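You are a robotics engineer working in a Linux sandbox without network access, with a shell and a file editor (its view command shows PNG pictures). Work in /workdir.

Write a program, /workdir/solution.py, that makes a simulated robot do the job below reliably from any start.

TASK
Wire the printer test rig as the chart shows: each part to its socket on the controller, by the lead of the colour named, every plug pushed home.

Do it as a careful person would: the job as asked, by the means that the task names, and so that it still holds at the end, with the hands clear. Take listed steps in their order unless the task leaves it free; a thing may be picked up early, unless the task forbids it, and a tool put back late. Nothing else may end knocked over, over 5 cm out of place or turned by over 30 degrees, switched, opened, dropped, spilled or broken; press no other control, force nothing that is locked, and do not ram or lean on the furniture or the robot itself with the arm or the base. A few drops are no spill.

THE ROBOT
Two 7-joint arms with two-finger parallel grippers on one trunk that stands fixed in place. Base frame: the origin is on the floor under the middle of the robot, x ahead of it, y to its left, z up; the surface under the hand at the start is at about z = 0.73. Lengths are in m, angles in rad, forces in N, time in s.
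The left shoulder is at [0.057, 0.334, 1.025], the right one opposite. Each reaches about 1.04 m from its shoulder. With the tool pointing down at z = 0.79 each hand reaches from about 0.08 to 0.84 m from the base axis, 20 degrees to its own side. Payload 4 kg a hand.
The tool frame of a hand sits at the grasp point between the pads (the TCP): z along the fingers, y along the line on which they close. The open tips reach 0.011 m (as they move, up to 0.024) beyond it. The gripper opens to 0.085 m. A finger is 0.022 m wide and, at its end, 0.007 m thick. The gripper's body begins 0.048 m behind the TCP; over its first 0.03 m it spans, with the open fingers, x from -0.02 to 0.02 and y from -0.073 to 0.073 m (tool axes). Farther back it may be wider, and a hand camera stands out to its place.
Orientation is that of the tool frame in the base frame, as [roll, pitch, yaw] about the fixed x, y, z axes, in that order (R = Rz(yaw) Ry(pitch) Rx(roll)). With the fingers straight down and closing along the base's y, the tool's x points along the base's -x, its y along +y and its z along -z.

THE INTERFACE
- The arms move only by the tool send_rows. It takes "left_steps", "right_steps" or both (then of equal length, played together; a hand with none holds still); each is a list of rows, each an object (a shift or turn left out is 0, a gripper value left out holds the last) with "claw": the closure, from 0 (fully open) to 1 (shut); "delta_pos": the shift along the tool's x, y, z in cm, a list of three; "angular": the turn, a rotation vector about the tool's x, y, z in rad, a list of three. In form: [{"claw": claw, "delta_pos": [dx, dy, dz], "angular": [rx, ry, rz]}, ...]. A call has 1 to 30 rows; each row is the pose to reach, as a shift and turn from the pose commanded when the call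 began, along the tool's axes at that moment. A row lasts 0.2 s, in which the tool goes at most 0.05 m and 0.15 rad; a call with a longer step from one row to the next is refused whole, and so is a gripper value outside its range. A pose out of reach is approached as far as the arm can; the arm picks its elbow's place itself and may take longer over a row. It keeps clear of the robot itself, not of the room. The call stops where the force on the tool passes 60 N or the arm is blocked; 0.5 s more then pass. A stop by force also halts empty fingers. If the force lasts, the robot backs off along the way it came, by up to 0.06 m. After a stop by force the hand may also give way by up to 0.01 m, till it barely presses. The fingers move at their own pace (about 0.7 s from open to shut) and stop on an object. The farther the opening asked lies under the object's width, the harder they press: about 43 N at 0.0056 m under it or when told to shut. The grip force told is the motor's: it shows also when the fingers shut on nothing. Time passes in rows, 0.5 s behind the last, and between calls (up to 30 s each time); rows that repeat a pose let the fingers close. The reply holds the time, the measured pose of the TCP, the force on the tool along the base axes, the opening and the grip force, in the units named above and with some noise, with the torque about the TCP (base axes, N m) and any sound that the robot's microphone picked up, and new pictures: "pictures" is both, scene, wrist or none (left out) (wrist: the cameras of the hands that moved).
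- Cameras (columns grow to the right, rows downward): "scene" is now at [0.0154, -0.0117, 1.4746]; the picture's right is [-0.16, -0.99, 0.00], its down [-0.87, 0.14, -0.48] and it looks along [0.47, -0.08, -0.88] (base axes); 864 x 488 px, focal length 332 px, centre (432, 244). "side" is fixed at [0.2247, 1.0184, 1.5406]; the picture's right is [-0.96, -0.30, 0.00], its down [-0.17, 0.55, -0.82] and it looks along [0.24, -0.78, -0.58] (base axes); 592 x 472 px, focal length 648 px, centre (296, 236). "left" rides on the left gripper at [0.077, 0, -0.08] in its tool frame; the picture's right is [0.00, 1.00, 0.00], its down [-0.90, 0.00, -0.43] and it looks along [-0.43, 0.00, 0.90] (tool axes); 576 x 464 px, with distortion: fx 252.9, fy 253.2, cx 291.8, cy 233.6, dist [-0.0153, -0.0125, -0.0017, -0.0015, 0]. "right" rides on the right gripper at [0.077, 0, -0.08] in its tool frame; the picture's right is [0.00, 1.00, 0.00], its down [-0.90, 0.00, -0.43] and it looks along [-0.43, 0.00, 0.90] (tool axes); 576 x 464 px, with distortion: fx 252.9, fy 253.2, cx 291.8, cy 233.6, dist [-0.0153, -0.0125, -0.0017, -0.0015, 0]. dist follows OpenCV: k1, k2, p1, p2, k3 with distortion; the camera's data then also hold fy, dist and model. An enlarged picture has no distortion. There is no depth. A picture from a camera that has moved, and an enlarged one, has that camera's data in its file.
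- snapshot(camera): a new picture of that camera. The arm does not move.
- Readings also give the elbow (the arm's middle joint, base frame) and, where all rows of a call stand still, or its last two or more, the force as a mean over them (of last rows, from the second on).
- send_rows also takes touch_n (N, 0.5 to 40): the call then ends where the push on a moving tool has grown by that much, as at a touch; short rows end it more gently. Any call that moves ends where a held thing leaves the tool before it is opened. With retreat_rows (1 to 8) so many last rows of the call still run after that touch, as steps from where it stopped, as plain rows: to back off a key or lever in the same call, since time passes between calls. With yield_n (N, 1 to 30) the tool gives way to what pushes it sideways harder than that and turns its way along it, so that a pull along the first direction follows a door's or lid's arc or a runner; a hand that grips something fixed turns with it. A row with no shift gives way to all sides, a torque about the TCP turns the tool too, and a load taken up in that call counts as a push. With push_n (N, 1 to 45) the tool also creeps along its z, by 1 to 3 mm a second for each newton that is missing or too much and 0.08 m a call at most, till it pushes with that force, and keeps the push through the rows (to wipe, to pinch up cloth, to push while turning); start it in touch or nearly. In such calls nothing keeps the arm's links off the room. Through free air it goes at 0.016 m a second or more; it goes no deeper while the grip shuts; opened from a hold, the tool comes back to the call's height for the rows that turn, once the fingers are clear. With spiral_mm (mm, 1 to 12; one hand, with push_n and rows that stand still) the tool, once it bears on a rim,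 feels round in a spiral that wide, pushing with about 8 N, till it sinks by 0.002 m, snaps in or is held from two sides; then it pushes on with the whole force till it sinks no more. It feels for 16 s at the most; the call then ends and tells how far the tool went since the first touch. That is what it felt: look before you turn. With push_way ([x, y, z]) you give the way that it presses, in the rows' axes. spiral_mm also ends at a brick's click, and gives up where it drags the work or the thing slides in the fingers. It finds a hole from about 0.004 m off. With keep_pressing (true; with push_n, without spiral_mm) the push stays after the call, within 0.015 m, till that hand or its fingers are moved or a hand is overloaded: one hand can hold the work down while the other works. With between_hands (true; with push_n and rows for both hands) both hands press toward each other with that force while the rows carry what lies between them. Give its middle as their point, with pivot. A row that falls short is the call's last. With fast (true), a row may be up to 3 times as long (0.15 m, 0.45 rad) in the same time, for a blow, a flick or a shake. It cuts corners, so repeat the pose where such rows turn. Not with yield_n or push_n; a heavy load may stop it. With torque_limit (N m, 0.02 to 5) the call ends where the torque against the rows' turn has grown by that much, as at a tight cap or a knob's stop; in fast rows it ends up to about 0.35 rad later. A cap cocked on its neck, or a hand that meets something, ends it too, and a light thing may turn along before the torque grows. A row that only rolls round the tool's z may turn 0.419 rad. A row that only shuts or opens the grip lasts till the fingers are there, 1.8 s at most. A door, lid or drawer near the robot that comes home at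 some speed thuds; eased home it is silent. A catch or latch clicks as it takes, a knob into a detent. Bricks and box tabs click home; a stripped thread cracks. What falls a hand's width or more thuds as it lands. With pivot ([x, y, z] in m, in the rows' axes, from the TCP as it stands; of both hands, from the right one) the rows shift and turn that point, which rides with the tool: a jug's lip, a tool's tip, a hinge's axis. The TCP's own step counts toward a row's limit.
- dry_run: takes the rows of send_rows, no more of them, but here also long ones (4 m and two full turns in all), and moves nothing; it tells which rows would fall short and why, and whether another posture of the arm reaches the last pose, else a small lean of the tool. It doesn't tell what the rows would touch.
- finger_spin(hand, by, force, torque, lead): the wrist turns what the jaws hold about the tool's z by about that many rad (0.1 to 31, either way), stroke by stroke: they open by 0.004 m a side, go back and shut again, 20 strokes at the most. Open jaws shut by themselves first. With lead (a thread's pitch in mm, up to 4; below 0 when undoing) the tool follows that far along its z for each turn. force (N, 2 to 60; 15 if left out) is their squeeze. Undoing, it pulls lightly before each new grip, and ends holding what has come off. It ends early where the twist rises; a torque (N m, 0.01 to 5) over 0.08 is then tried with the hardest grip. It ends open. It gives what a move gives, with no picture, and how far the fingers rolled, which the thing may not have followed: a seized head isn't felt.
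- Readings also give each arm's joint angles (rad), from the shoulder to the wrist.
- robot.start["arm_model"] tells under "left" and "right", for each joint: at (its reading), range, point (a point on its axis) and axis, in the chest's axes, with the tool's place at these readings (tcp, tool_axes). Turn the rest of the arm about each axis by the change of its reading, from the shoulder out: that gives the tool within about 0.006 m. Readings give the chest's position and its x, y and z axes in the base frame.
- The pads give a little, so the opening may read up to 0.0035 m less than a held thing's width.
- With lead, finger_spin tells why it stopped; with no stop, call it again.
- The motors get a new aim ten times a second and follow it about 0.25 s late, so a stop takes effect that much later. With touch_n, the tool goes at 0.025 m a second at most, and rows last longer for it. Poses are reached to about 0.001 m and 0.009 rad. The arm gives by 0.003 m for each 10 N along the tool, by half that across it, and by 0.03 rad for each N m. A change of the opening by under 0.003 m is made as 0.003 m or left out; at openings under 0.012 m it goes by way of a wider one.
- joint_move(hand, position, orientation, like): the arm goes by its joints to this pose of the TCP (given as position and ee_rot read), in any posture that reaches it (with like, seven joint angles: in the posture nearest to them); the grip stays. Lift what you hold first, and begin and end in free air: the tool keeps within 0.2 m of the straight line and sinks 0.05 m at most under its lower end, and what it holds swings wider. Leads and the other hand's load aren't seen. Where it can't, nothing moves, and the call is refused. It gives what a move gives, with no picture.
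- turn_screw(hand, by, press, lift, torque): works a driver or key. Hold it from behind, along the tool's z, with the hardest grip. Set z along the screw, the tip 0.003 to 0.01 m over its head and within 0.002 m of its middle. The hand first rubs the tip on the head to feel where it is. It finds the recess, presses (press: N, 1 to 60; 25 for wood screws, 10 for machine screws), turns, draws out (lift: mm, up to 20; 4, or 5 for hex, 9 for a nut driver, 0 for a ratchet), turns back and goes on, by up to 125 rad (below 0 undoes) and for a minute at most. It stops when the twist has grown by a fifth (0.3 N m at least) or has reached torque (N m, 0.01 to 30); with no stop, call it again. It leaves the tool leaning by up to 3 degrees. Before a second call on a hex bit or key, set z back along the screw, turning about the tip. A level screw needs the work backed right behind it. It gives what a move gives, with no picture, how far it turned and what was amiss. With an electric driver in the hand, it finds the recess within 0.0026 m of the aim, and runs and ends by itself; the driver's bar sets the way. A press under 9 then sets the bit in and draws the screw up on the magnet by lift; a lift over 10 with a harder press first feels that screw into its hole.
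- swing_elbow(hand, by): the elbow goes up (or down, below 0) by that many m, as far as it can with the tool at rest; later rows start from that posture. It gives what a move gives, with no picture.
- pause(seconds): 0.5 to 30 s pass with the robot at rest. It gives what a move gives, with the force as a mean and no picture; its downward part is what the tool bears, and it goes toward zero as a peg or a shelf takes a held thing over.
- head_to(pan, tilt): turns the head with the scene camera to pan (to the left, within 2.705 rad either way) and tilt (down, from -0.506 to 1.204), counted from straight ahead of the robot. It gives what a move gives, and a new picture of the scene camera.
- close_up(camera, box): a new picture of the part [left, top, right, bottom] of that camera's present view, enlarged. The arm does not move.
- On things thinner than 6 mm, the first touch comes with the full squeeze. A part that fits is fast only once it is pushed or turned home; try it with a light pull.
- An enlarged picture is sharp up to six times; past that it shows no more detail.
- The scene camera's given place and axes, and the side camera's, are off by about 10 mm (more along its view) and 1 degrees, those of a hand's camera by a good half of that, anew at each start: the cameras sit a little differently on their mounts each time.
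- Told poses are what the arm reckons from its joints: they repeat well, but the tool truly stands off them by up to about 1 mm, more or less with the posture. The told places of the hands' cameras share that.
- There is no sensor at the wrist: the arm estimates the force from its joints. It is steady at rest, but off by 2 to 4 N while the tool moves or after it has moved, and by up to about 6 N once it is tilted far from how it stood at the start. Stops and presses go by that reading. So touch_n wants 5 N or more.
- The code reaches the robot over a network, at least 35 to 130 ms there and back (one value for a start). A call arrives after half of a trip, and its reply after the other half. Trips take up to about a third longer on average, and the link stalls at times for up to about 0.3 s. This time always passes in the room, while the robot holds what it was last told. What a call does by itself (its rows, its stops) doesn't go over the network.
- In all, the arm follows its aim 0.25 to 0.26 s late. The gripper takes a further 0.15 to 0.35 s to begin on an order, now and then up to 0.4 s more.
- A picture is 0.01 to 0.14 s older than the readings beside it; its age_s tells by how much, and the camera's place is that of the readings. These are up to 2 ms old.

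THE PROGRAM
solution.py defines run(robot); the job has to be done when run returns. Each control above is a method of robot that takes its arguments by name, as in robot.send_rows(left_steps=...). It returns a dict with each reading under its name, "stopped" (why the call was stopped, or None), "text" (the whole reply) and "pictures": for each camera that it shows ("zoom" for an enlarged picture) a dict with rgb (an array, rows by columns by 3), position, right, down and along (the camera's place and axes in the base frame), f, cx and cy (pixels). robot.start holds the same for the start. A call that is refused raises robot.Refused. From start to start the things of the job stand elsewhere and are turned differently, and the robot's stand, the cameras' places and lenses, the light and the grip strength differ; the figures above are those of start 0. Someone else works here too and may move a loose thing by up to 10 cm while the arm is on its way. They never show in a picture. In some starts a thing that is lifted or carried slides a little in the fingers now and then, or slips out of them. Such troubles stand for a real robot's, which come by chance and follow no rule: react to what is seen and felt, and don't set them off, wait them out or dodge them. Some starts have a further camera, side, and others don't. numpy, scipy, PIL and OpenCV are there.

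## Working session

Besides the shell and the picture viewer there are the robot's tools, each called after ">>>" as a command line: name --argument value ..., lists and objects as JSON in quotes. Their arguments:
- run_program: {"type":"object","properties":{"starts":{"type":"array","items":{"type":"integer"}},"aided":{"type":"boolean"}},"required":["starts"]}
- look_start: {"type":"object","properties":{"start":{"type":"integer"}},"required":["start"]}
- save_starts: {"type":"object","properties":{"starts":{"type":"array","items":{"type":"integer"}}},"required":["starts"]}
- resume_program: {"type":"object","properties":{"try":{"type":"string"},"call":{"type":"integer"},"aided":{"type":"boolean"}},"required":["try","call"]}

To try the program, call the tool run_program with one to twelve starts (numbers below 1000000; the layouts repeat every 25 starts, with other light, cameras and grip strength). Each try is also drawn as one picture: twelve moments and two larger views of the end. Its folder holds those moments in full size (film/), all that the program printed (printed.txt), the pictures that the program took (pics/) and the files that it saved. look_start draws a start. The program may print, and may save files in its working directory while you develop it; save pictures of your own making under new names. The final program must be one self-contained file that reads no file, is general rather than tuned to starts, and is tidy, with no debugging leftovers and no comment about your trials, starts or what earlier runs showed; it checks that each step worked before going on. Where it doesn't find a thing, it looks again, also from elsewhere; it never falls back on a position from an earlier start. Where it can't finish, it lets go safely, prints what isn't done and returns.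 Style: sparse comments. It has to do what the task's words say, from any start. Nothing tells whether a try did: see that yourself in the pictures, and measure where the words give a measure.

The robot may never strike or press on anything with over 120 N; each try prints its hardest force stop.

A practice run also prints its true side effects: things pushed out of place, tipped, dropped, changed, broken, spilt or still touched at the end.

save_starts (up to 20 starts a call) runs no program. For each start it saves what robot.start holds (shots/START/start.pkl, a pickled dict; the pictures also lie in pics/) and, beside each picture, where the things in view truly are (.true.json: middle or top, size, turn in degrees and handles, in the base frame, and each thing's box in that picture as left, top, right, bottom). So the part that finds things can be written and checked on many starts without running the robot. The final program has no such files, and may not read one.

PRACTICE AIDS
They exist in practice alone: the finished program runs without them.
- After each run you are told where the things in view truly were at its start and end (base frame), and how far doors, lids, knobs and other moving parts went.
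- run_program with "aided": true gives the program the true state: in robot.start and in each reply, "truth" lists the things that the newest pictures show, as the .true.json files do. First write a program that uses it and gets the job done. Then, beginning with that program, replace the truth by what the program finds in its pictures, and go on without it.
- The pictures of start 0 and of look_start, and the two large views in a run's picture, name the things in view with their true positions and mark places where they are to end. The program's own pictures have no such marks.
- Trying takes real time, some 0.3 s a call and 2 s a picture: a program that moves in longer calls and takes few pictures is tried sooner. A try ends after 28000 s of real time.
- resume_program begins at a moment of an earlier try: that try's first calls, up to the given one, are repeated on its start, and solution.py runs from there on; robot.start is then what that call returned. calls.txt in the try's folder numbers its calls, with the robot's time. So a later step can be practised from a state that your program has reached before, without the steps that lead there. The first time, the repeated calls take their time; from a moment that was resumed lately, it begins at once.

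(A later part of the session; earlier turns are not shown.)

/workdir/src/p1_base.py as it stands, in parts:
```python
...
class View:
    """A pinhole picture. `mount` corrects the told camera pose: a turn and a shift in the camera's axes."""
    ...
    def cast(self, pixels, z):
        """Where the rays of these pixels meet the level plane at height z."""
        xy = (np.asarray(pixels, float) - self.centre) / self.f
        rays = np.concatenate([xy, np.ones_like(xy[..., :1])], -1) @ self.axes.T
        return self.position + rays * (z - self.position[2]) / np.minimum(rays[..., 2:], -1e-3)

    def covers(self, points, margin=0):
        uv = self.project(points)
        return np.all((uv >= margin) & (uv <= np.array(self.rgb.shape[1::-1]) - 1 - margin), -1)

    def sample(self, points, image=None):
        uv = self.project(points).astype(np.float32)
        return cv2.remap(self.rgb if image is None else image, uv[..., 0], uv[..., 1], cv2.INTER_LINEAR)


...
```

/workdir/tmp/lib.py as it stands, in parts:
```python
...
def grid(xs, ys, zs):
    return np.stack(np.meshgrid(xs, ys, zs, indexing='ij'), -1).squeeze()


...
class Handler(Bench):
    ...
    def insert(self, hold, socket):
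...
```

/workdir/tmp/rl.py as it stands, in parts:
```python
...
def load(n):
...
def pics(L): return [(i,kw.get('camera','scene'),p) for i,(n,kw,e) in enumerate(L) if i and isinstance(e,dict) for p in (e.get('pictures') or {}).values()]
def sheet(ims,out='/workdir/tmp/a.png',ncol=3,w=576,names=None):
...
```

View /workdir/tmp/a.png

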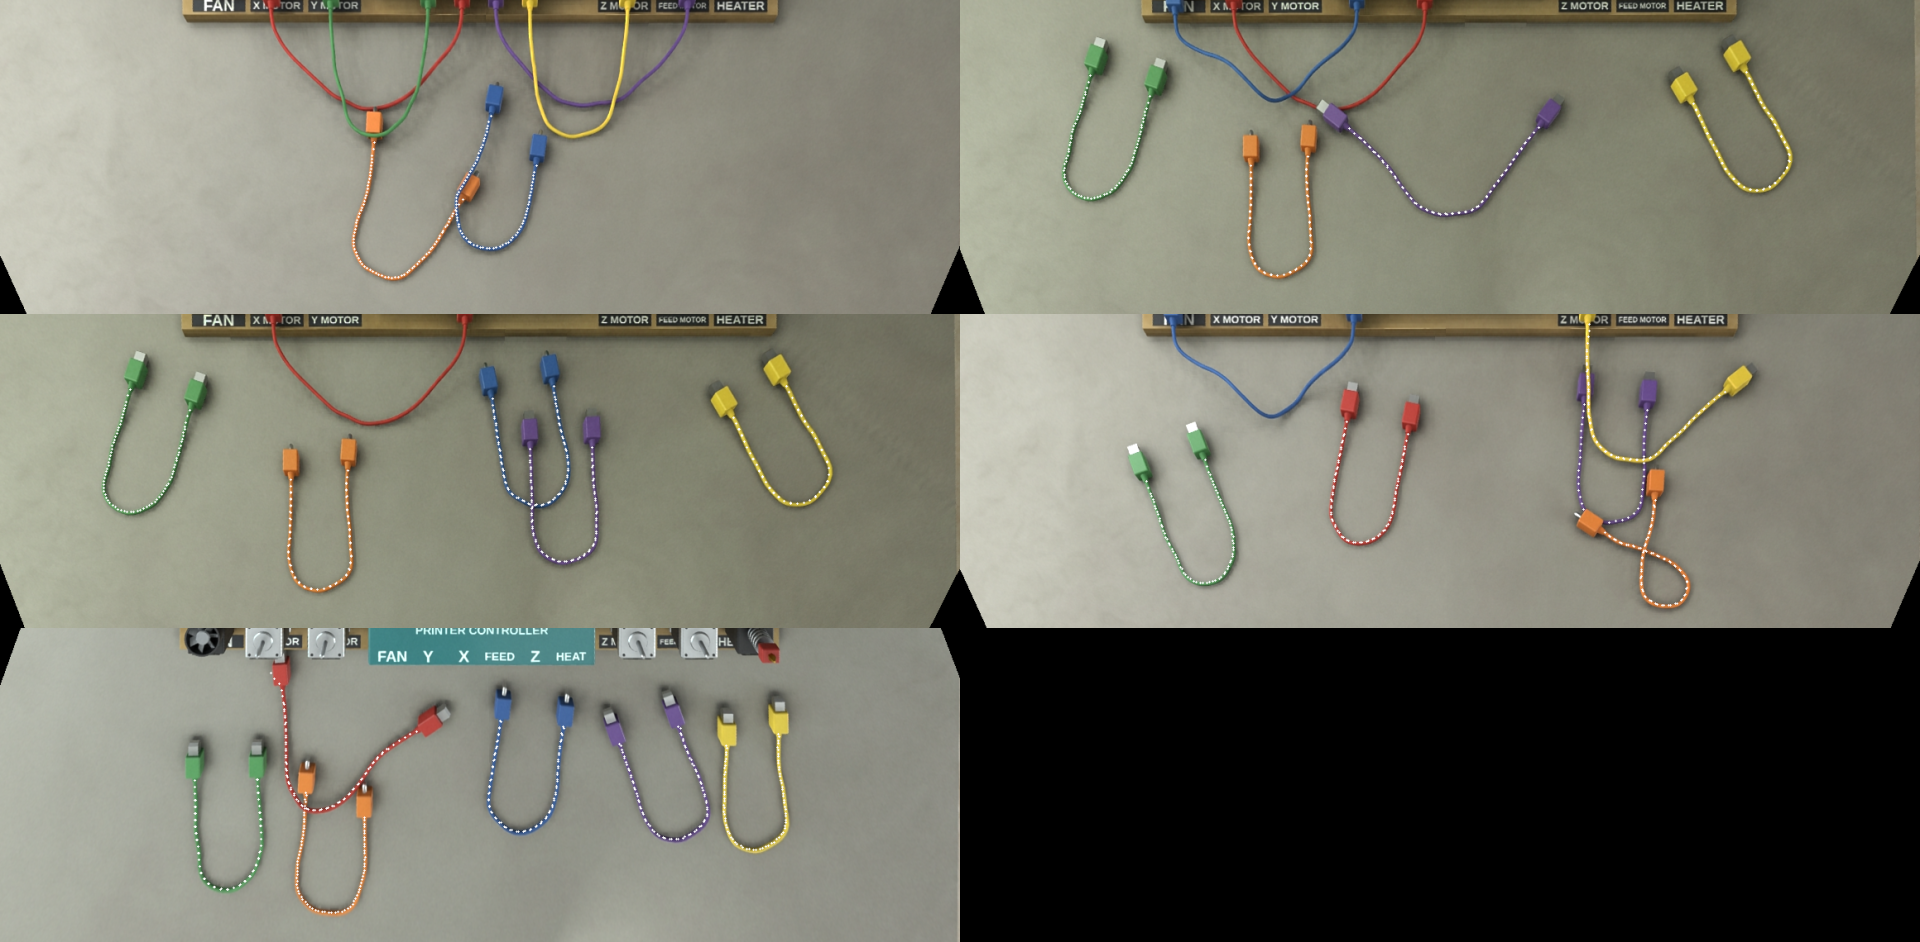

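```bash
cd /workdir; ls -l --time-style=full-iso runs/014_start5/pics | sed -n '2p;$p' | cut -c25-; ls -l --time-style=full-iso runs/014_start9/pics | sed -n '2p;$p' | cut -c25-; df -h /workdir | tail -1; du -sh runs
```

```text
    275 1970-01-01 00:00:00.000000000 +0000 000_left.json
 578980 1970-01-01 00:00:00.000000000 +0000 558_zoom.png
    276 1970-01-01 00:00:00.000000000 +0000 000_left.json
 392047 1970-01-01 00:00:00.000000000 +0000 998_zoom.png
/dev/vda        252G  2.5G   79G   4% /
599M	runs
```

>>> run_program --starts '[9,1,8]'

```text
start 9: the program ran to its end; ended at 658 s after 403 calls; force stops 0; side effects: none; picture: runs/015_start9/film.png
truly, at the start (base frame, m): blue test lead middle [0.803, 0.085, 0.733]; blue lead plug middle [0.702, 0.058, 0.737], turned 84.0 degrees; blue lead plug middle [0.71, 0.134, 0.737], turned 84.0 degrees; red test lead middle [0.833, -0.017, 0.733]; red lead plug middle [0.74, -0.069, 0.737], turned 98.0 degrees; red lead plug middle [0.729, 0.006, 0.737], turned 98.0 degrees; green test lead middle [0.87, -0.275, 0.733]; green lead plug middle [0.771, -0.314, 0.737], turned 91.0 degrees; green lead plug middle [0.77, -0.238, 0.737], turned 91.0 degrees; yellow test lead middle [0.824, 0.367, 0.733]; yellow lead plug middle [0.731, 0.33, 0.737], turned 90.0 degrees; yellow lead plug middle [0.717, 0.392, 0.737], turned 91.0 degrees; purple test lead middle [0.814, 0.262, 0.733]; purple lead plug middle [0.731, 0.193, 0.737], turned 110.0 degrees; purple lead plug middle [0.709, 0.264, 0.737], turned 110.0 degrees; orange test lead middle [0.816, -0.168, 0.733]
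truly, at the end (base frame, m): blue test lead middle [0.772, -0.102, 0.745]; blue lead plug middle [0.622, -0.07, 0.762], turned 89.0 degrees; blue lead plug middle [0.821, -0.029, 0.743], turned 45.0 degrees; red test lead middle [0.702, -0.102, 0.745]; red lead plug middle [0.621, -0.215, 0.762], turned 90.0 degrees; red lead plug middle [0.621, 0.01, 0.762], turned 89.0 degrees; green test lead middle [0.705, -0.083, 0.748]; green lead plug middle [0.621, -0.03, 0.762], turned 89.0 degrees; green lead plug middle [0.621, -0.145, 0.762], turned 90.0 degrees; yellow test lead middle [0.824, 0.367, 0.733]; yellow lead plug middle [0.731, 0.33, 0.737], turned 90.0 degrees; yellow lead plug middle [0.717, 0.392, 0.737], turned 91.0 degrees; purple test lead middle [0.814, 0.262, 0.733]; purple lead plug middle [0.731, 0.193, 0.737], turned 110.0 degrees; purple lead plug middle [0.709, 0.264, 0.737], turned 110.0 degrees; orange test lead middle [0.899, -0.155, 0.733]
seated 5 troubles 5 moves 17

start 1: the program ran to its end; ended at 605 s after 339 calls; force stops 0; side effects: none; picture: runs/015_start1/film.png
truly, at the start (base frame, m): blue test lead middle [0.813, 0.081, 0.733]; blue lead plug middle [0.708, 0.076, 0.737], turned 72.0 degrees; blue lead plug middle [0.732, 0.148, 0.737], turned 72.0 degrees; red test lead middle [0.805, 0.012, 0.735]; red lead plug middle [0.747, -0.078, 0.737], turned 126.0 degrees; red lead plug middle [0.702, -0.017, 0.737], turned 126.0 degrees; green test lead middle [0.807, -0.346, 0.733]; green lead plug middle [0.704, -0.316, 0.737], turned 53.0 degrees; green lead plug middle [0.749, -0.255, 0.737], turned 53.0 degrees; yellow test lead middle [0.865, 0.31, 0.733]; yellow lead plug middle [0.782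, 0.244, 0.737], turned 107.0 degrees; yellow lead plug middle [0.759, 0.317, 0.737], turned 107.0 degrees; purple test lead middle [0.784, 0.277, 0.74]; purple lead plug middle [0.693, 0.222, 0.737], turned 99.0 degrees; purple lead plug middle [0.681, 0.297, 0.737], turned 99.0 degrees; orange test lead middle [0.779, -0.188, 0.733]
truly, at the end (base frame, m): blue test lead middle [0.726, -0.147, 0.749]; blue lead plug middle [0.622, -0.07, 0.762], turned 89.0 degrees; blue lead plug middle [0.73, -0.195, 0.744], turned 123.0 degrees; red test lead middle [0.701, -0.102, 0.745]; red lead plug middle [0.621, -0.215, 0.762], turned 90.0 degrees; red lead plug middle [0.621, 0.01, 0.762], turned 89.0 degrees; green test lead middle [0.9, -0.251, 0.734]; green lead plug middle [0.773, -0.28, 0.737], turned 91.0 degrees; green lead plug middle [0.845, -0.159, 0.738], turned 66.0 degrees; yellow test lead middle [0.865, 0.31, 0.733]; yellow lead plug middle [0.782, 0.244, 0.737], turned 107.0 degrees; yellow lead plug middle [0.759, 0.317, 0.737], turned 107.0 degrees; purple test lead middle [0.784, 0.277, 0.74]; purple lead plug middle [0.693, 0.222, 0.737], turned 99.0 degrees; purple lead plug middle [0.681, 0.297, 0.737], turned 99.0 degrees; orange test lead middle [0.886, -0.154, 0.733]
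seated 3 troubles 5 moves 16

start 8: the program ran to its end; ended at 592 s after 357 calls; force stops 0; side effects: none; picture: runs/015_start8/film.png
truly, at the start (base frame, m): blue test lead middle [0.525, -0.141, 0.733]; blue lead plug middle [0.627, -0.114, 0.737], turned -96.0 degrees; blue lead plug middle [0.619, -0.19, 0.737], turned -96.0 degrees; red test lead middle [0.495, -0.017, 0.733]; red lead plug middle [0.599, 0.008, 0.737], turned -97.0 degrees; red lead plug middle [0.589, -0.067, 0.737], turned -97.0 degrees; green test lead middle [0.436, 0.297, 0.733]; green lead plug middle [0.542, 0.31, 0.737], turned -103.0 degrees; green lead plug middle [0.524, 0.237, 0.737], turned -103.0 degrees; yellow test lead middle [0.413, -0.366, 0.733]; yellow lead plug middle [0.52, -0.363, 0.737], turned -109.0 degrees; yellow lead plug middle [0.495, -0.435, 0.737], turned -109.0 degrees; purple test lead middle [0.44, -0.189, 0.734]; purple lead plug middle [0.538, -0.147, 0.737], turned -88.0 degrees; purple lead plug middle [0.541, -0.223, 0.737], turned -88.0 degrees; orange test lead middle [0.51, 0.082, 0.733]
truly, at the end (base frame, m): blue test lead middle [0.602, 0.128, 0.755]; blue lead plug middle [0.677, 0.02, 0.762], turned -91.0 degrees; blue lead plug middle [0.677, 0.235, 0.758], turned -90.0 degrees; red test lead middle [0.598, 0.052, 0.744]; red lead plug middle [0.679, 0.165, 0.762], turned -89.0 degrees; red lead plug middle [0.679, -0.06, 0.761], turned -90.0 degrees; green test lead middle [0.436, 0.297, 0.733]; green lead plug middle [0.542, 0.31, 0.737], turned -103.0 degrees; green lead plug middle [0.524, 0.237, 0.737], turned -103.0 degrees; yellow test lead middle [0.413, -0.366, 0.733]; yellow lead plug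 middle [0.52, -0.363, 0.737], turned -109.0 degrees; yellow lead plug middle [0.495, -0.435, 0.737], turned -109.0 degrees; purple test lead middle [0.6, -0.201, 0.746]; purple lead plug middle [0.642, -0.038, 0.762], turned -39.0 degrees; purple lead plug middle [0.678, -0.324, 0.762], turned -93.0 degrees; orange test lead middle [0.416, 0.115, 0.733]
seated 5 troubles 5 moves 14
```

```bash
cd /workdir; cat > tmp/lg.sh <<'EOF'
#!/bin/bash
# lg.sh run [pattern] [width]
d=$(python3 -c "a,b='$1'.split('_');print(f'/workdir/runs/{int(a):03d}_start{b}')")
grep -E "${2:-: from|press|TROUBLE|tug|Trace|Error|stopped}" $d/out.txt | sed -e 's/; the commanded pose.*//' -e 's/the force on the tool changed by as much as was asked/TOUCH/' | cut -c1-${3:-250}
EOF
chmod +x tmp/lg.sh; for r in 15_9 15_1 15_8; do echo == $r; tmp/lg.sh $r; done
```

```text
== 15_9
orange: from [-0.105  0.222] to [-0.19  0.2 ] call 42 order rgbpyo
orange: from [-0.12   0.146] to [-0.21  0.14] call 60 order rgbpyo
red: from [-0.122  0.024] to controller X call 78 order rgbpyo
  press True 1.6/2 2.6/5 3.2/7 3.6/10 6.3/9 6.6/12 6.7/15 7.3/16 7.7/19 7.8/22 8.8/24 8.9/26 12.5/22 [-22.  -2.  -4.] [14.5  0.7  0.5] [ 0.  -0.6 -1. ] -0.036
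red: from [-0.122  0.109] to [-0.09  0.22] call 117 order rgbpyo
red: from [-0.088  0.216] to X motor call 135 order rgbpyo
  press True 1.4/2 2.5/4 3.4/6 4.2/8 6.8/7 7.2/9 7.2/12 8.0/12 8.1/16 11.0/16 13.0/15 [-15.   1.  -3.] [15.   0.3  0. ] [ 0.   0.  -0.7] -0.024
green: from [-0.162  0.268] to Y motor call 170 order gbpyo
  press True 1.6/0 3.4/1 4.4/3 5.2/5 7.8/4 8.7/6 9.1/7 9.7/11 10.3/13 14.5/10 [-10.  -1.  -4.] [16.5  0.5 -0.3] [ 0.   0.  -1.1] -0.028
green: from [-0.147  0.339] to controller Y call 204 order gbpyo
  press True 1.0/-0 1.7/2 3.1/4 5.4/4 6.0/6 6.8/9 7.9/11 9.3/12 11.7/11 [-11.  -0.  -2.] [13.7  0.8  0.1] [ 0.   0.2 -0.6] -0.016
blue: from [-0.094 -0.028] to controller FAN call 237 order bpyo
  press True 2.1/1 2.8/3 3.5/6 4.2/8 4.8/9 5.1/11 6.2/13 6.6/15 6.7/17 7.2/20 7.4/21 11.6/19 [-19.   4.  -5.] [13.6  0.   0.6] [ 0.   1.1 -1.4] -0.032
blue: from [-0.095 -0.094] to [-0.16  0.06] call 274 order bpyo
blue: from [-0.101  0.01 ] to [-0.19  0.08] call 292 order bpyo
blue: from [-0.188  0.076] to [-0.21  0.08] call 312 order bpyo
blue: from [-0.212  0.078] to [-0.19  0.08] call 330 order bpyo
blue: from [-0.197  0.079] to [-0.22  0.07] call 348 order bpyo
blue: from [-0.22  0.06] to [-0.19  0.07] call 366 order bpyo
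TROUBLE the blue plug was not made out call 370
TROUBLE the left arm stopped: out of reach call 372
blue: from [-0.22  0.06] to [-0.19  0.07] call 379 order bpyo
TROUBLE no arm reaches a place on the table call 379
blue: from [-0.22  0.06] to [-0.19  0.07] call 382 order bpyo
TROUBLE the blue plug was not made out call 386
blue: from [-0.22  0.06] to [-0.19  0.07] call 393 order bpyo
TROUBLE the blue plug was not made out call 397
== 15_1
orange: from [-0.07   0.247] to [-0.21  0.25] call 42 order rgbpyo
orange: from [-0.136  0.174] to [-0.19  0.18] call 60 order rgbpyo
TROUBLE the orange lead has moved call 62
orange: from [-0.136  0.174] to [-0.19  0.18] call 66 order rgbpyo
TROUBLE the orange lead has moved call 68
orange: from [-0.136  0.174] to [-0.19  0.18] call 72 order rgbpyo
  tug [-0.18   0.166  0.007] -2.86 0.055 0.0028 [-0.0005  0.0006 -0.0003]
TROUBLE the right arm stopped: out of reach call 83
red: from [-0.094  0.046] to controller X call 89 order rbpyog
  press True 2.4/1 3.2/3 3.8/5 4.3/7 7.3/7 7.8/9 8.0/12 8.3/14 8.3/17 9.0/19 12.4/18 [-18.  -3.  -4.] [14.4  0.8 -0.8] [ 0.  -0.1 -0.2] -0.034
red: from [-0.137  0.108] to [-0.09  0.22] call 124 order rbpyog
red: from [-0.096  0.217] to X motor call 142 order rbpyog
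  press True 1.7/1 2.2/4 2.9/5 3.9/7 6.4/7 6.7/9 7.3/12 7.8/14 8.2/16 8.3/19 8.8/22 13.1/18 [-18.  -0.  -4.] [15.1  1.5  0.3] [ 0.   0.  -1.3] -0.037
green: from [-0.142  0.286] to [-0.24  0.19] call 178 order bpyog
blue: from [-0.098 -0.045] to controller FAN call 197 order bpyog
  press True 0.9/3 1.5/6 2.1/8 2.8/10 2.7/13 4.1/14 4.2/15 4.6/18 5.2/21 5.7/24 5.9/26 9.6/22 [-22.   2.  -2.] [11.6 -0.4  0.1] [ 0.   1.1 -1.4] -0.045
blue: from [-0.116 -0.106] to [-0.17  0.07] call 234 order bpyog
blue: from [-0.122 -0.011] to [-0.17  0.1 ] call 252 order bpyog
blue: from [-0.136  0.023] to [-0.17  0.12] call 270 order bpgyo
blue: from [-0.141  0.069] to [-0.17  0.12] call 288 order bpgyo
blue: from [-0.16   0.102] to [-0.08  0.31] call 306 order bpgyo
blue: from [-0.127  0.226] to fan call 324 order bpgyo
TROUBLE the blue plug was not made out call 328
blue: from [-0.127  0.226] to fan call 332 order bpgyo
TROUBLE the blue plug was not made out call 336
== 15_8
orange: from [-0.077  0.16 ] to [-0.18  0.16] call 42 order rbpyog
orange: from [-0.117  0.229] to [-0.18  0.23] call 60 order rbpyog
red: from [-0.104  0.012] to controller X call 78 order rbpyog
  press True 2.2/-1 4.2/3 5.2/4 7.3/2 8.4/4 9.1/8 9.4/10 10.1/13 14.1/12 [-12.  -3.   3.] [16.1  0.2 -0.1] [ 0.  -0.3  0.8] -0.019
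red: from [-0.09   0.086] to X motor call 110 order rbpyog
  press True 2.2/0 3.6/2 4.7/5 5.4/8 7.9/5 8.1/9 8.6/12 9.1/15 9.2/19 9.6/22 10.1/25 14.1/21 [-21.   2.   3.] [16.1 -0.  -0.3] [0.  0.7 1. ] -0.027
purple: from [-0.151 -0.143] to [-0.14 -0.16] call 146 order bpyog
blue: from [-0.064 -0.035] to controller FAN call 164 order bpyog
  press True 1.4/0 3.0/3 3.8/4 4.5/7 5.3/10 7.4/10 8.9/10 [-10.   1.   2.] [10.9 -0.4 -0.8] [0. 0. 0.] -0.007
purple: from [-0.13  -0.018] to [-0.21 -0.11] call 195 order bpyog
blue: from [-0.07  -0.106] to fan call 213 order bpyog
  press True 1.1/1 1.9/3 2.8/5 4.1/8 4.5/10 5.4/14 5.7/15 9.4/12 [-12.  -1.   4.] [11.4 -1.2 -0.1] [0.  0.  0.7] -0.011
purple: from [-0.161 -0.159] to feed motor call 245 order pyog
  press True 2.1/-2 3.1/1 4.5/4 6.4/1 7.4/4 7.8/6 9.4/8 11.7/8 [-8. -1.  3.] [13.7  0.5 -0.2] [ 0.  -0.1  0. ] -0.013
purple: from [-0.179 -0.093] to [-0.09 -0.02] call 276 order pyog
purple: from [-0.03   0.044] to [-0.09 -0.02] call 299 order pyog
TROUBLE the purple plug was not made out call 303
purple: from [-0.031  0.044] to [-0.09 -0.02] call 312 order pyog
TROUBLE the purple plug was not made out call 316
purple: from [-0.03   0.044] to [-0.09 -0.02] call 325 order pyog
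   # 332 send_rows stopped in row 2 (right hand): TOUCH
  tug [-0.063 -0.032  0.007] -2.15 0.055 0.0004 [0.0001 0.0005 0.0003]
TROUBLE a cable was not gripped call 335
purple: from [-0.031  0.034] to [-0.09 -0.02] call 341 order pyog
TROUBLE the purple plug is not where it was seen call 344
purple: from [-0.031  0.034] to [-0.09 -0.02] call 350 order pyog
TROUBLE the purple plug is not where it was seen call 353
```

```bash
cd /workdir; cat > tmp/sh.py <<'EOF'
import sys; sys.path.insert(0,'/workdir/tmp')
from rl import *
# sh.py ncol w run:idx,idx,lo-hi ...   (idx = first picture at or after that call; 'oN' = overview pair at or before N, stitched)
ims=[];names=[]
for a in sys.argv[3:]:
    r,l=a.split(':'); P=pics(load(r))
    for t in l.split(','):
        if t[0]=='o':
            S=[(i,p) for i,c,p in P if c=='scene' and i<=int(t[1:])][-2:]
            A=sorted(S,key=lambda s:-s[1]['cx']); 
            from lib import View,grid
            vs=[View(p) for i,p in S]; mid=np.mean([v.cast(np.array(v.rgb.shape[1::-1])/2,0.737) for v in vs],0)
            g=grid(mid[0]+np.arange(0.22,-0.2,-0.001),mid[1]+np.arange(0.5,-0.5,-0.001),[0.737]); im=np.zeros(g.shape,np.uint8)
            for v in vs: m=v.covers(g,1); im[m]=v.sample(g)[m]
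            ims.append(im); names.append(f'{r} {t}')
        else:
            Q=[(i,p) for i,c,p in P if int(t.split('-')[0])<=i<=int(t.split('-')[1]) and c!='scene'] if '-' in t else [(i,p) for i,c,p in P if i>=int(t)][:1]
            ims+=[p['rgb'] for i,p in Q]; names+=[f'{r} {i}' for i,p in Q]
sheet(ims,ncol=int(sys.argv[1]),w=int(sys.argv[2]),names=names)
EOF
python3 tmp/sh.py 3 620 15_9:o274,o292,o366 15_1:o60,o89,o197,o234,o252,o324 15_8:o146,o164,o195,o213,o276,o299
```

```text
(no output)
```

View /workdir/tmp/a.png

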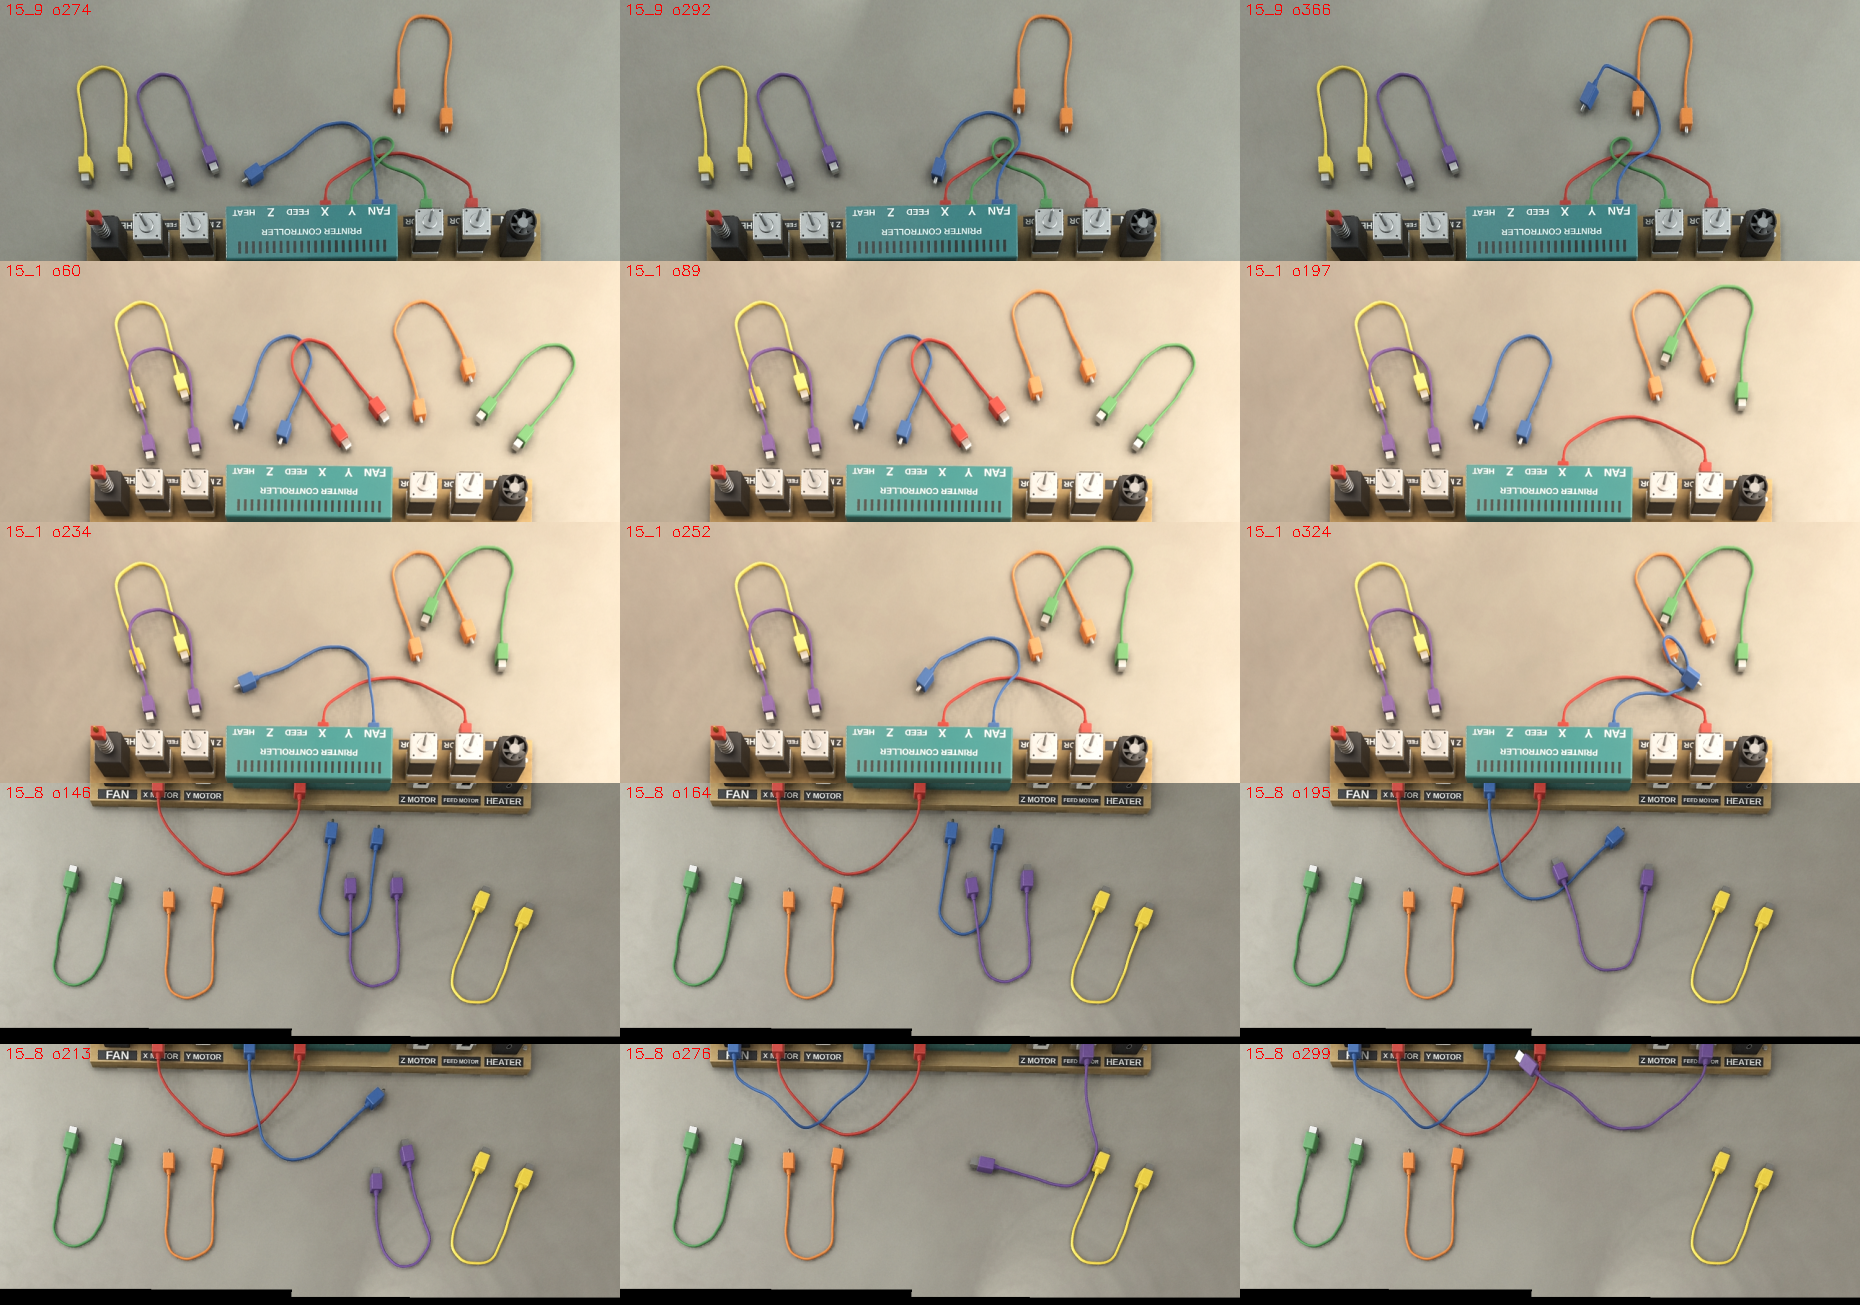

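```bash
cd /workdir && wc -l src/*.py && cat src/p1_base.py
```

```text
   38 src/dev.py
  210 src/p1_base.py
   66 src/p2_fit.py
  150 src/p3_rig.py
  233 src/p4_plugs.py
  101 src/p5_bench.py
  301 src/p6_hand.py
  249 src/p7_plan.py
 1348 total
"""Wires the printer test rig: each lead is walked to its part and its controller socket, one plug at a time."""
import itertools
from collections import namedtuple

import cv2
import numpy as np
from scipy import ndimage
from scipy.optimize import least_squares, linear_sum_assignment
from scipy.spatial.transform import Rotation

TABLE = 0.73
UP = np.array([0.0, 0.0, 1.0])


class Trouble(Exception):
    """A step did not work."""


def wrap(angle):
    return (angle + np.pi) % (2 * np.pi) - np.pi


def direction(heading):
    return np.array([np.cos(heading), np.sin(heading), 0.0])


def turned(heading):
    return Rotation.from_rotvec(heading * UP).as_matrix()


def hand_axes(heading, lean=0.0, roll=0.0):
    """Tool axes with the camera looking along `heading` and the fingers tipped that way by `lean`."""
    return Rotation.from_euler('ZXY', [heading, roll, np.pi - lean]).as_matrix()


# ---------------------------------------------------------------- cameras

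class View:
    """A pinhole picture. `mount` corrects the told camera pose: a turn and a shift in the camera's axes."""

    def __init__(self, picture, mount=None):
        self.rgb = picture.get('rgb')
        self.f = picture['f']
        self.centre = np.array([picture['cx'], picture['cy']]) - 0.5
        u, _, vt = np.linalg.svd(np.column_stack([picture['right'], picture['down'], picture['along']]))
        self.told = u @ vt, np.array(picture['position'], float)
        self.remount(np.zeros(6) if mount is None else mount)

    def remount(self, mount):
        axes, position = self.told
        self.axes = axes @ Rotation.from_rotvec(mount[:3]).as_matrix()
        self.position = position + axes @ mount[3:]
        return self

    def project(self, points):
        q = (np.asarray(points) - self.position) @ self.axes
        return self.centre + self.f * q[..., :2] / np.maximum(q[..., 2:], 1e-3)

    def cast(self, pixels, z):
        """Where the rays of these pixels meet the level plane at height z."""
        xy = (np.asarray(pixels, float) - self.centre) / self.f
        rays = np.concatenate([xy, np.ones_like(xy[..., :1])], -1) @ self.axes.T
        return self.position + rays * (z - self.position[2]) / np.minimum(rays[..., 2:], -1e-3)

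    def covers(self, points, margin=0):
        uv = self.project(points)
        return np.all((uv >= margin) & (uv <= np.array(self.rgb.shape[1::-1]) - 1 - margin), -1)

    def sample(self, points, image=None):
        uv = self.project(points).astype(np.float32)
        return cv2.remap(self.rgb if image is None else image, uv[..., 0], uv[..., 1], cv2.INTER_LINEAR)


def enlarged(robot, camera, whole, points, most=6.0):
    """The closest picture of `camera` that holds all the points; `whole` is its present full view."""
    size = np.array(whole.rgb.shape[1::-1], float)
    uv = whole.project(points).reshape(-1, 2)
    low, high = uv.min(0), uv.max(0)
    half = size / 2 * np.clip(((high - low) / size).max(), 1 / most, 1)
    middle = np.clip((low + high) / 2, half, size - half)
    box = np.round([*(middle - half), *(middle + half)]).astype(int).tolist()
    return robot.close_up(camera=camera, box=box)['pictures']['zoom']


# ---------------------------------------------------------------- arms

Pose = namedtuple('Pose', 'position heading lean roll', defaults=(0.0, 0.0))

PARK_JOINTS = [-1.0, 0.35, -0.64, 1.5, 0.21, 1.37, 1.92]
WRIST_LENGTH = 0.3095
WRIST_REACH = 0.715


def raised(pose, by):
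    return pose._replace(position=pose.position + by * UP)


def withdrawn(pose, by):
    return pose._replace(position=pose.position - by * hand_axes(*pose[1:])[:, 2])


def claw_for(opening):
    return float(np.interp(opening, [0.0, 0.0173, 0.034, 0.0592, 0.0852], [1.0, 0.8, 0.6, 0.3, 0.0]))


class Arm:
    def __init__(self, robot, side):
        self.robot, self.side = robot, side
        self.sign = 1 if side == 'left' else -1
        self.shoulder = np.array(robot.start['chest position']) + [0.057, self.sign * 0.334, 0.0]
        self.home = Pose(np.array([0.42, self.sign * 0.55, 1.07]), self.sign * np.pi / 2)
        self.mount = np.zeros(6)
        self.heading = 0.0
        self.read(robot.start)
        self.camera = View(robot.start['pictures'][side])
        self.camera_in_tool = self.axes.T @ self.camera.axes, self.axes.T @ (self.camera.position - self.position)

    def read(self, reply):
        get = lambda name: reply[f'{self.side}_{name}']
        self.position = np.array(get('position'), float)
        self.axes = Rotation.from_euler('xyz', get('ee_rot')).as_matrix()
        self.force = np.array(reply.get(f'{self.side}_mean force', get('ft_force')), float)
        self.opening = get('opening')
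        self.joints = np.array(get('joint angles'))
        y, z = self.axes[:, 1], self.axes[:, 2]
        self.heading += wrap(np.arctan2(-y[0], y[1]) - self.heading)
        self.pose = Pose(self.position, self.heading, np.arcsin(z @ direction(self.heading)), np.arcsin(y[2]))
        return reply

    def wrist(self, pose):
        return pose.position - WRIST_LENGTH * hand_axes(*pose[1:])[:, 2] - self.shoulder

    def middle_heading(self, pose):
        """The heading that is about midway in the travel of the last joint, with the elbow out."""
        x, y, _ = self.wrist(pose)
        return np.arctan2(y, x) + self.sign * (np.pi - 0.65)

    def unwound(self, pose):
        middle = self.middle_heading(pose)
        return pose._replace(heading=middle + wrap(pose.heading - middle))

    def between(self, poses, step, turn):
        last, out = self.pose, []
        for pose in poses:
            a, b = np.r_[last.position, last[1:]], np.r_[pose.position, pose[1:]]
            count = max(1, np.linalg.norm(b[:3] - a[:3]) / step, np.linalg.norm(b[3:] - a[3:]) / turn)
            out += [Pose(c[:3], *c[3:]) for c in np.linspace(a, b, int(np.ceil(count)) + 1)[1:]]
            last = pose
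        return out

    def rows(self, poses):
        return [{'delta_pos': (100 * self.axes.T @ (p.position - self.position)).tolist(),
                 'angular': Rotation.from_matrix(self.axes.T @ hand_axes(*p[1:])).as_rotvec().tolist()} for p in poses]

    def send(self, rows, **options):
        try:
            return self.read(self.robot.send_rows(**{f'{self.side}_steps': rows}, **options))
        except self.robot.Refused as refusal:
            raise Trouble(f'a move of the {self.side} arm was refused: {refusal}') from None

    def reaches(self, poses):
        if any(np.linalg.norm(self.wrist(p)) > WRIST_REACH for p in poses):
            return False
        try:
            reply = self.robot.dry_run(**{f'{self.side}_steps': self.rows(self.between(poses, 0.25, 0.7))})
        except self.robot.Refused:
            return False
        return 'short' not in reply['text']

    def move(self, *poses, step=0.04, opening=None, **options):
        """Goes through the poses. Returns why it stopped on the way, or None."""
        path = self.between(poses, step, 0.12)
        while path:
            part, path = path[:22], path[22:]
            rows = self.rows(part if path else part + part[-1:])
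            if opening is not None:
                rows[0]['claw'] = claw_for(opening)
            self.heading = part[len(part) // 2].heading
            reply = self.send(rows, **options)
            if reply['stopped']:
                return reply['stopped']
            if np.linalg.norm(self.position - part[-1].position) > 0.02 or abs(self.heading - part[-1].heading) > 0.15:
                return 'out of reach'
        return None

    def go(self, *poses, **options):
        reason = self.move(*poses, **options)
        if reason:
            raise Trouble(f'the {self.side} arm stopped: {reason}')

    def nudge(self, shift, turn, pivot):
        """Shifts and turns the commanded pose a little, keeping whatever load is on the tool, and rests there."""
        row = {'delta_pos': (100 * self.axes.T @ shift).tolist(), 'angular': (self.axes.T @ turn).tolist()}
        return self.send([row] * 3, pivot=pivot.tolist())

    def grip(self, opening):
        return self.send([{'claw': claw_for(opening)}] * 3)

    def look(self, points, most=4.0):
        axes, position = self.camera_in_tool
        self.camera.told = self.axes @ axes, self.position + self.axes @ position
        return View(enlarged(self.robot, self.side, self.camera.remount(self.mount), points, most), self.mount)

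    def take_home_posture(self):
        self.go(self.pose._replace(position=np.r_[self.position[:2], max(self.position[2], self.home.position[2])]))
        turn = Rotation.from_matrix(hand_axes(self.home.heading)).as_euler('xyz')
        self.heading = self.home.heading
        self.read(self.robot.joint_move(hand=self.side, position=self.home.position.tolist(),
                                        orientation=turn.tolist(), like=PARK_JOINTS))
```

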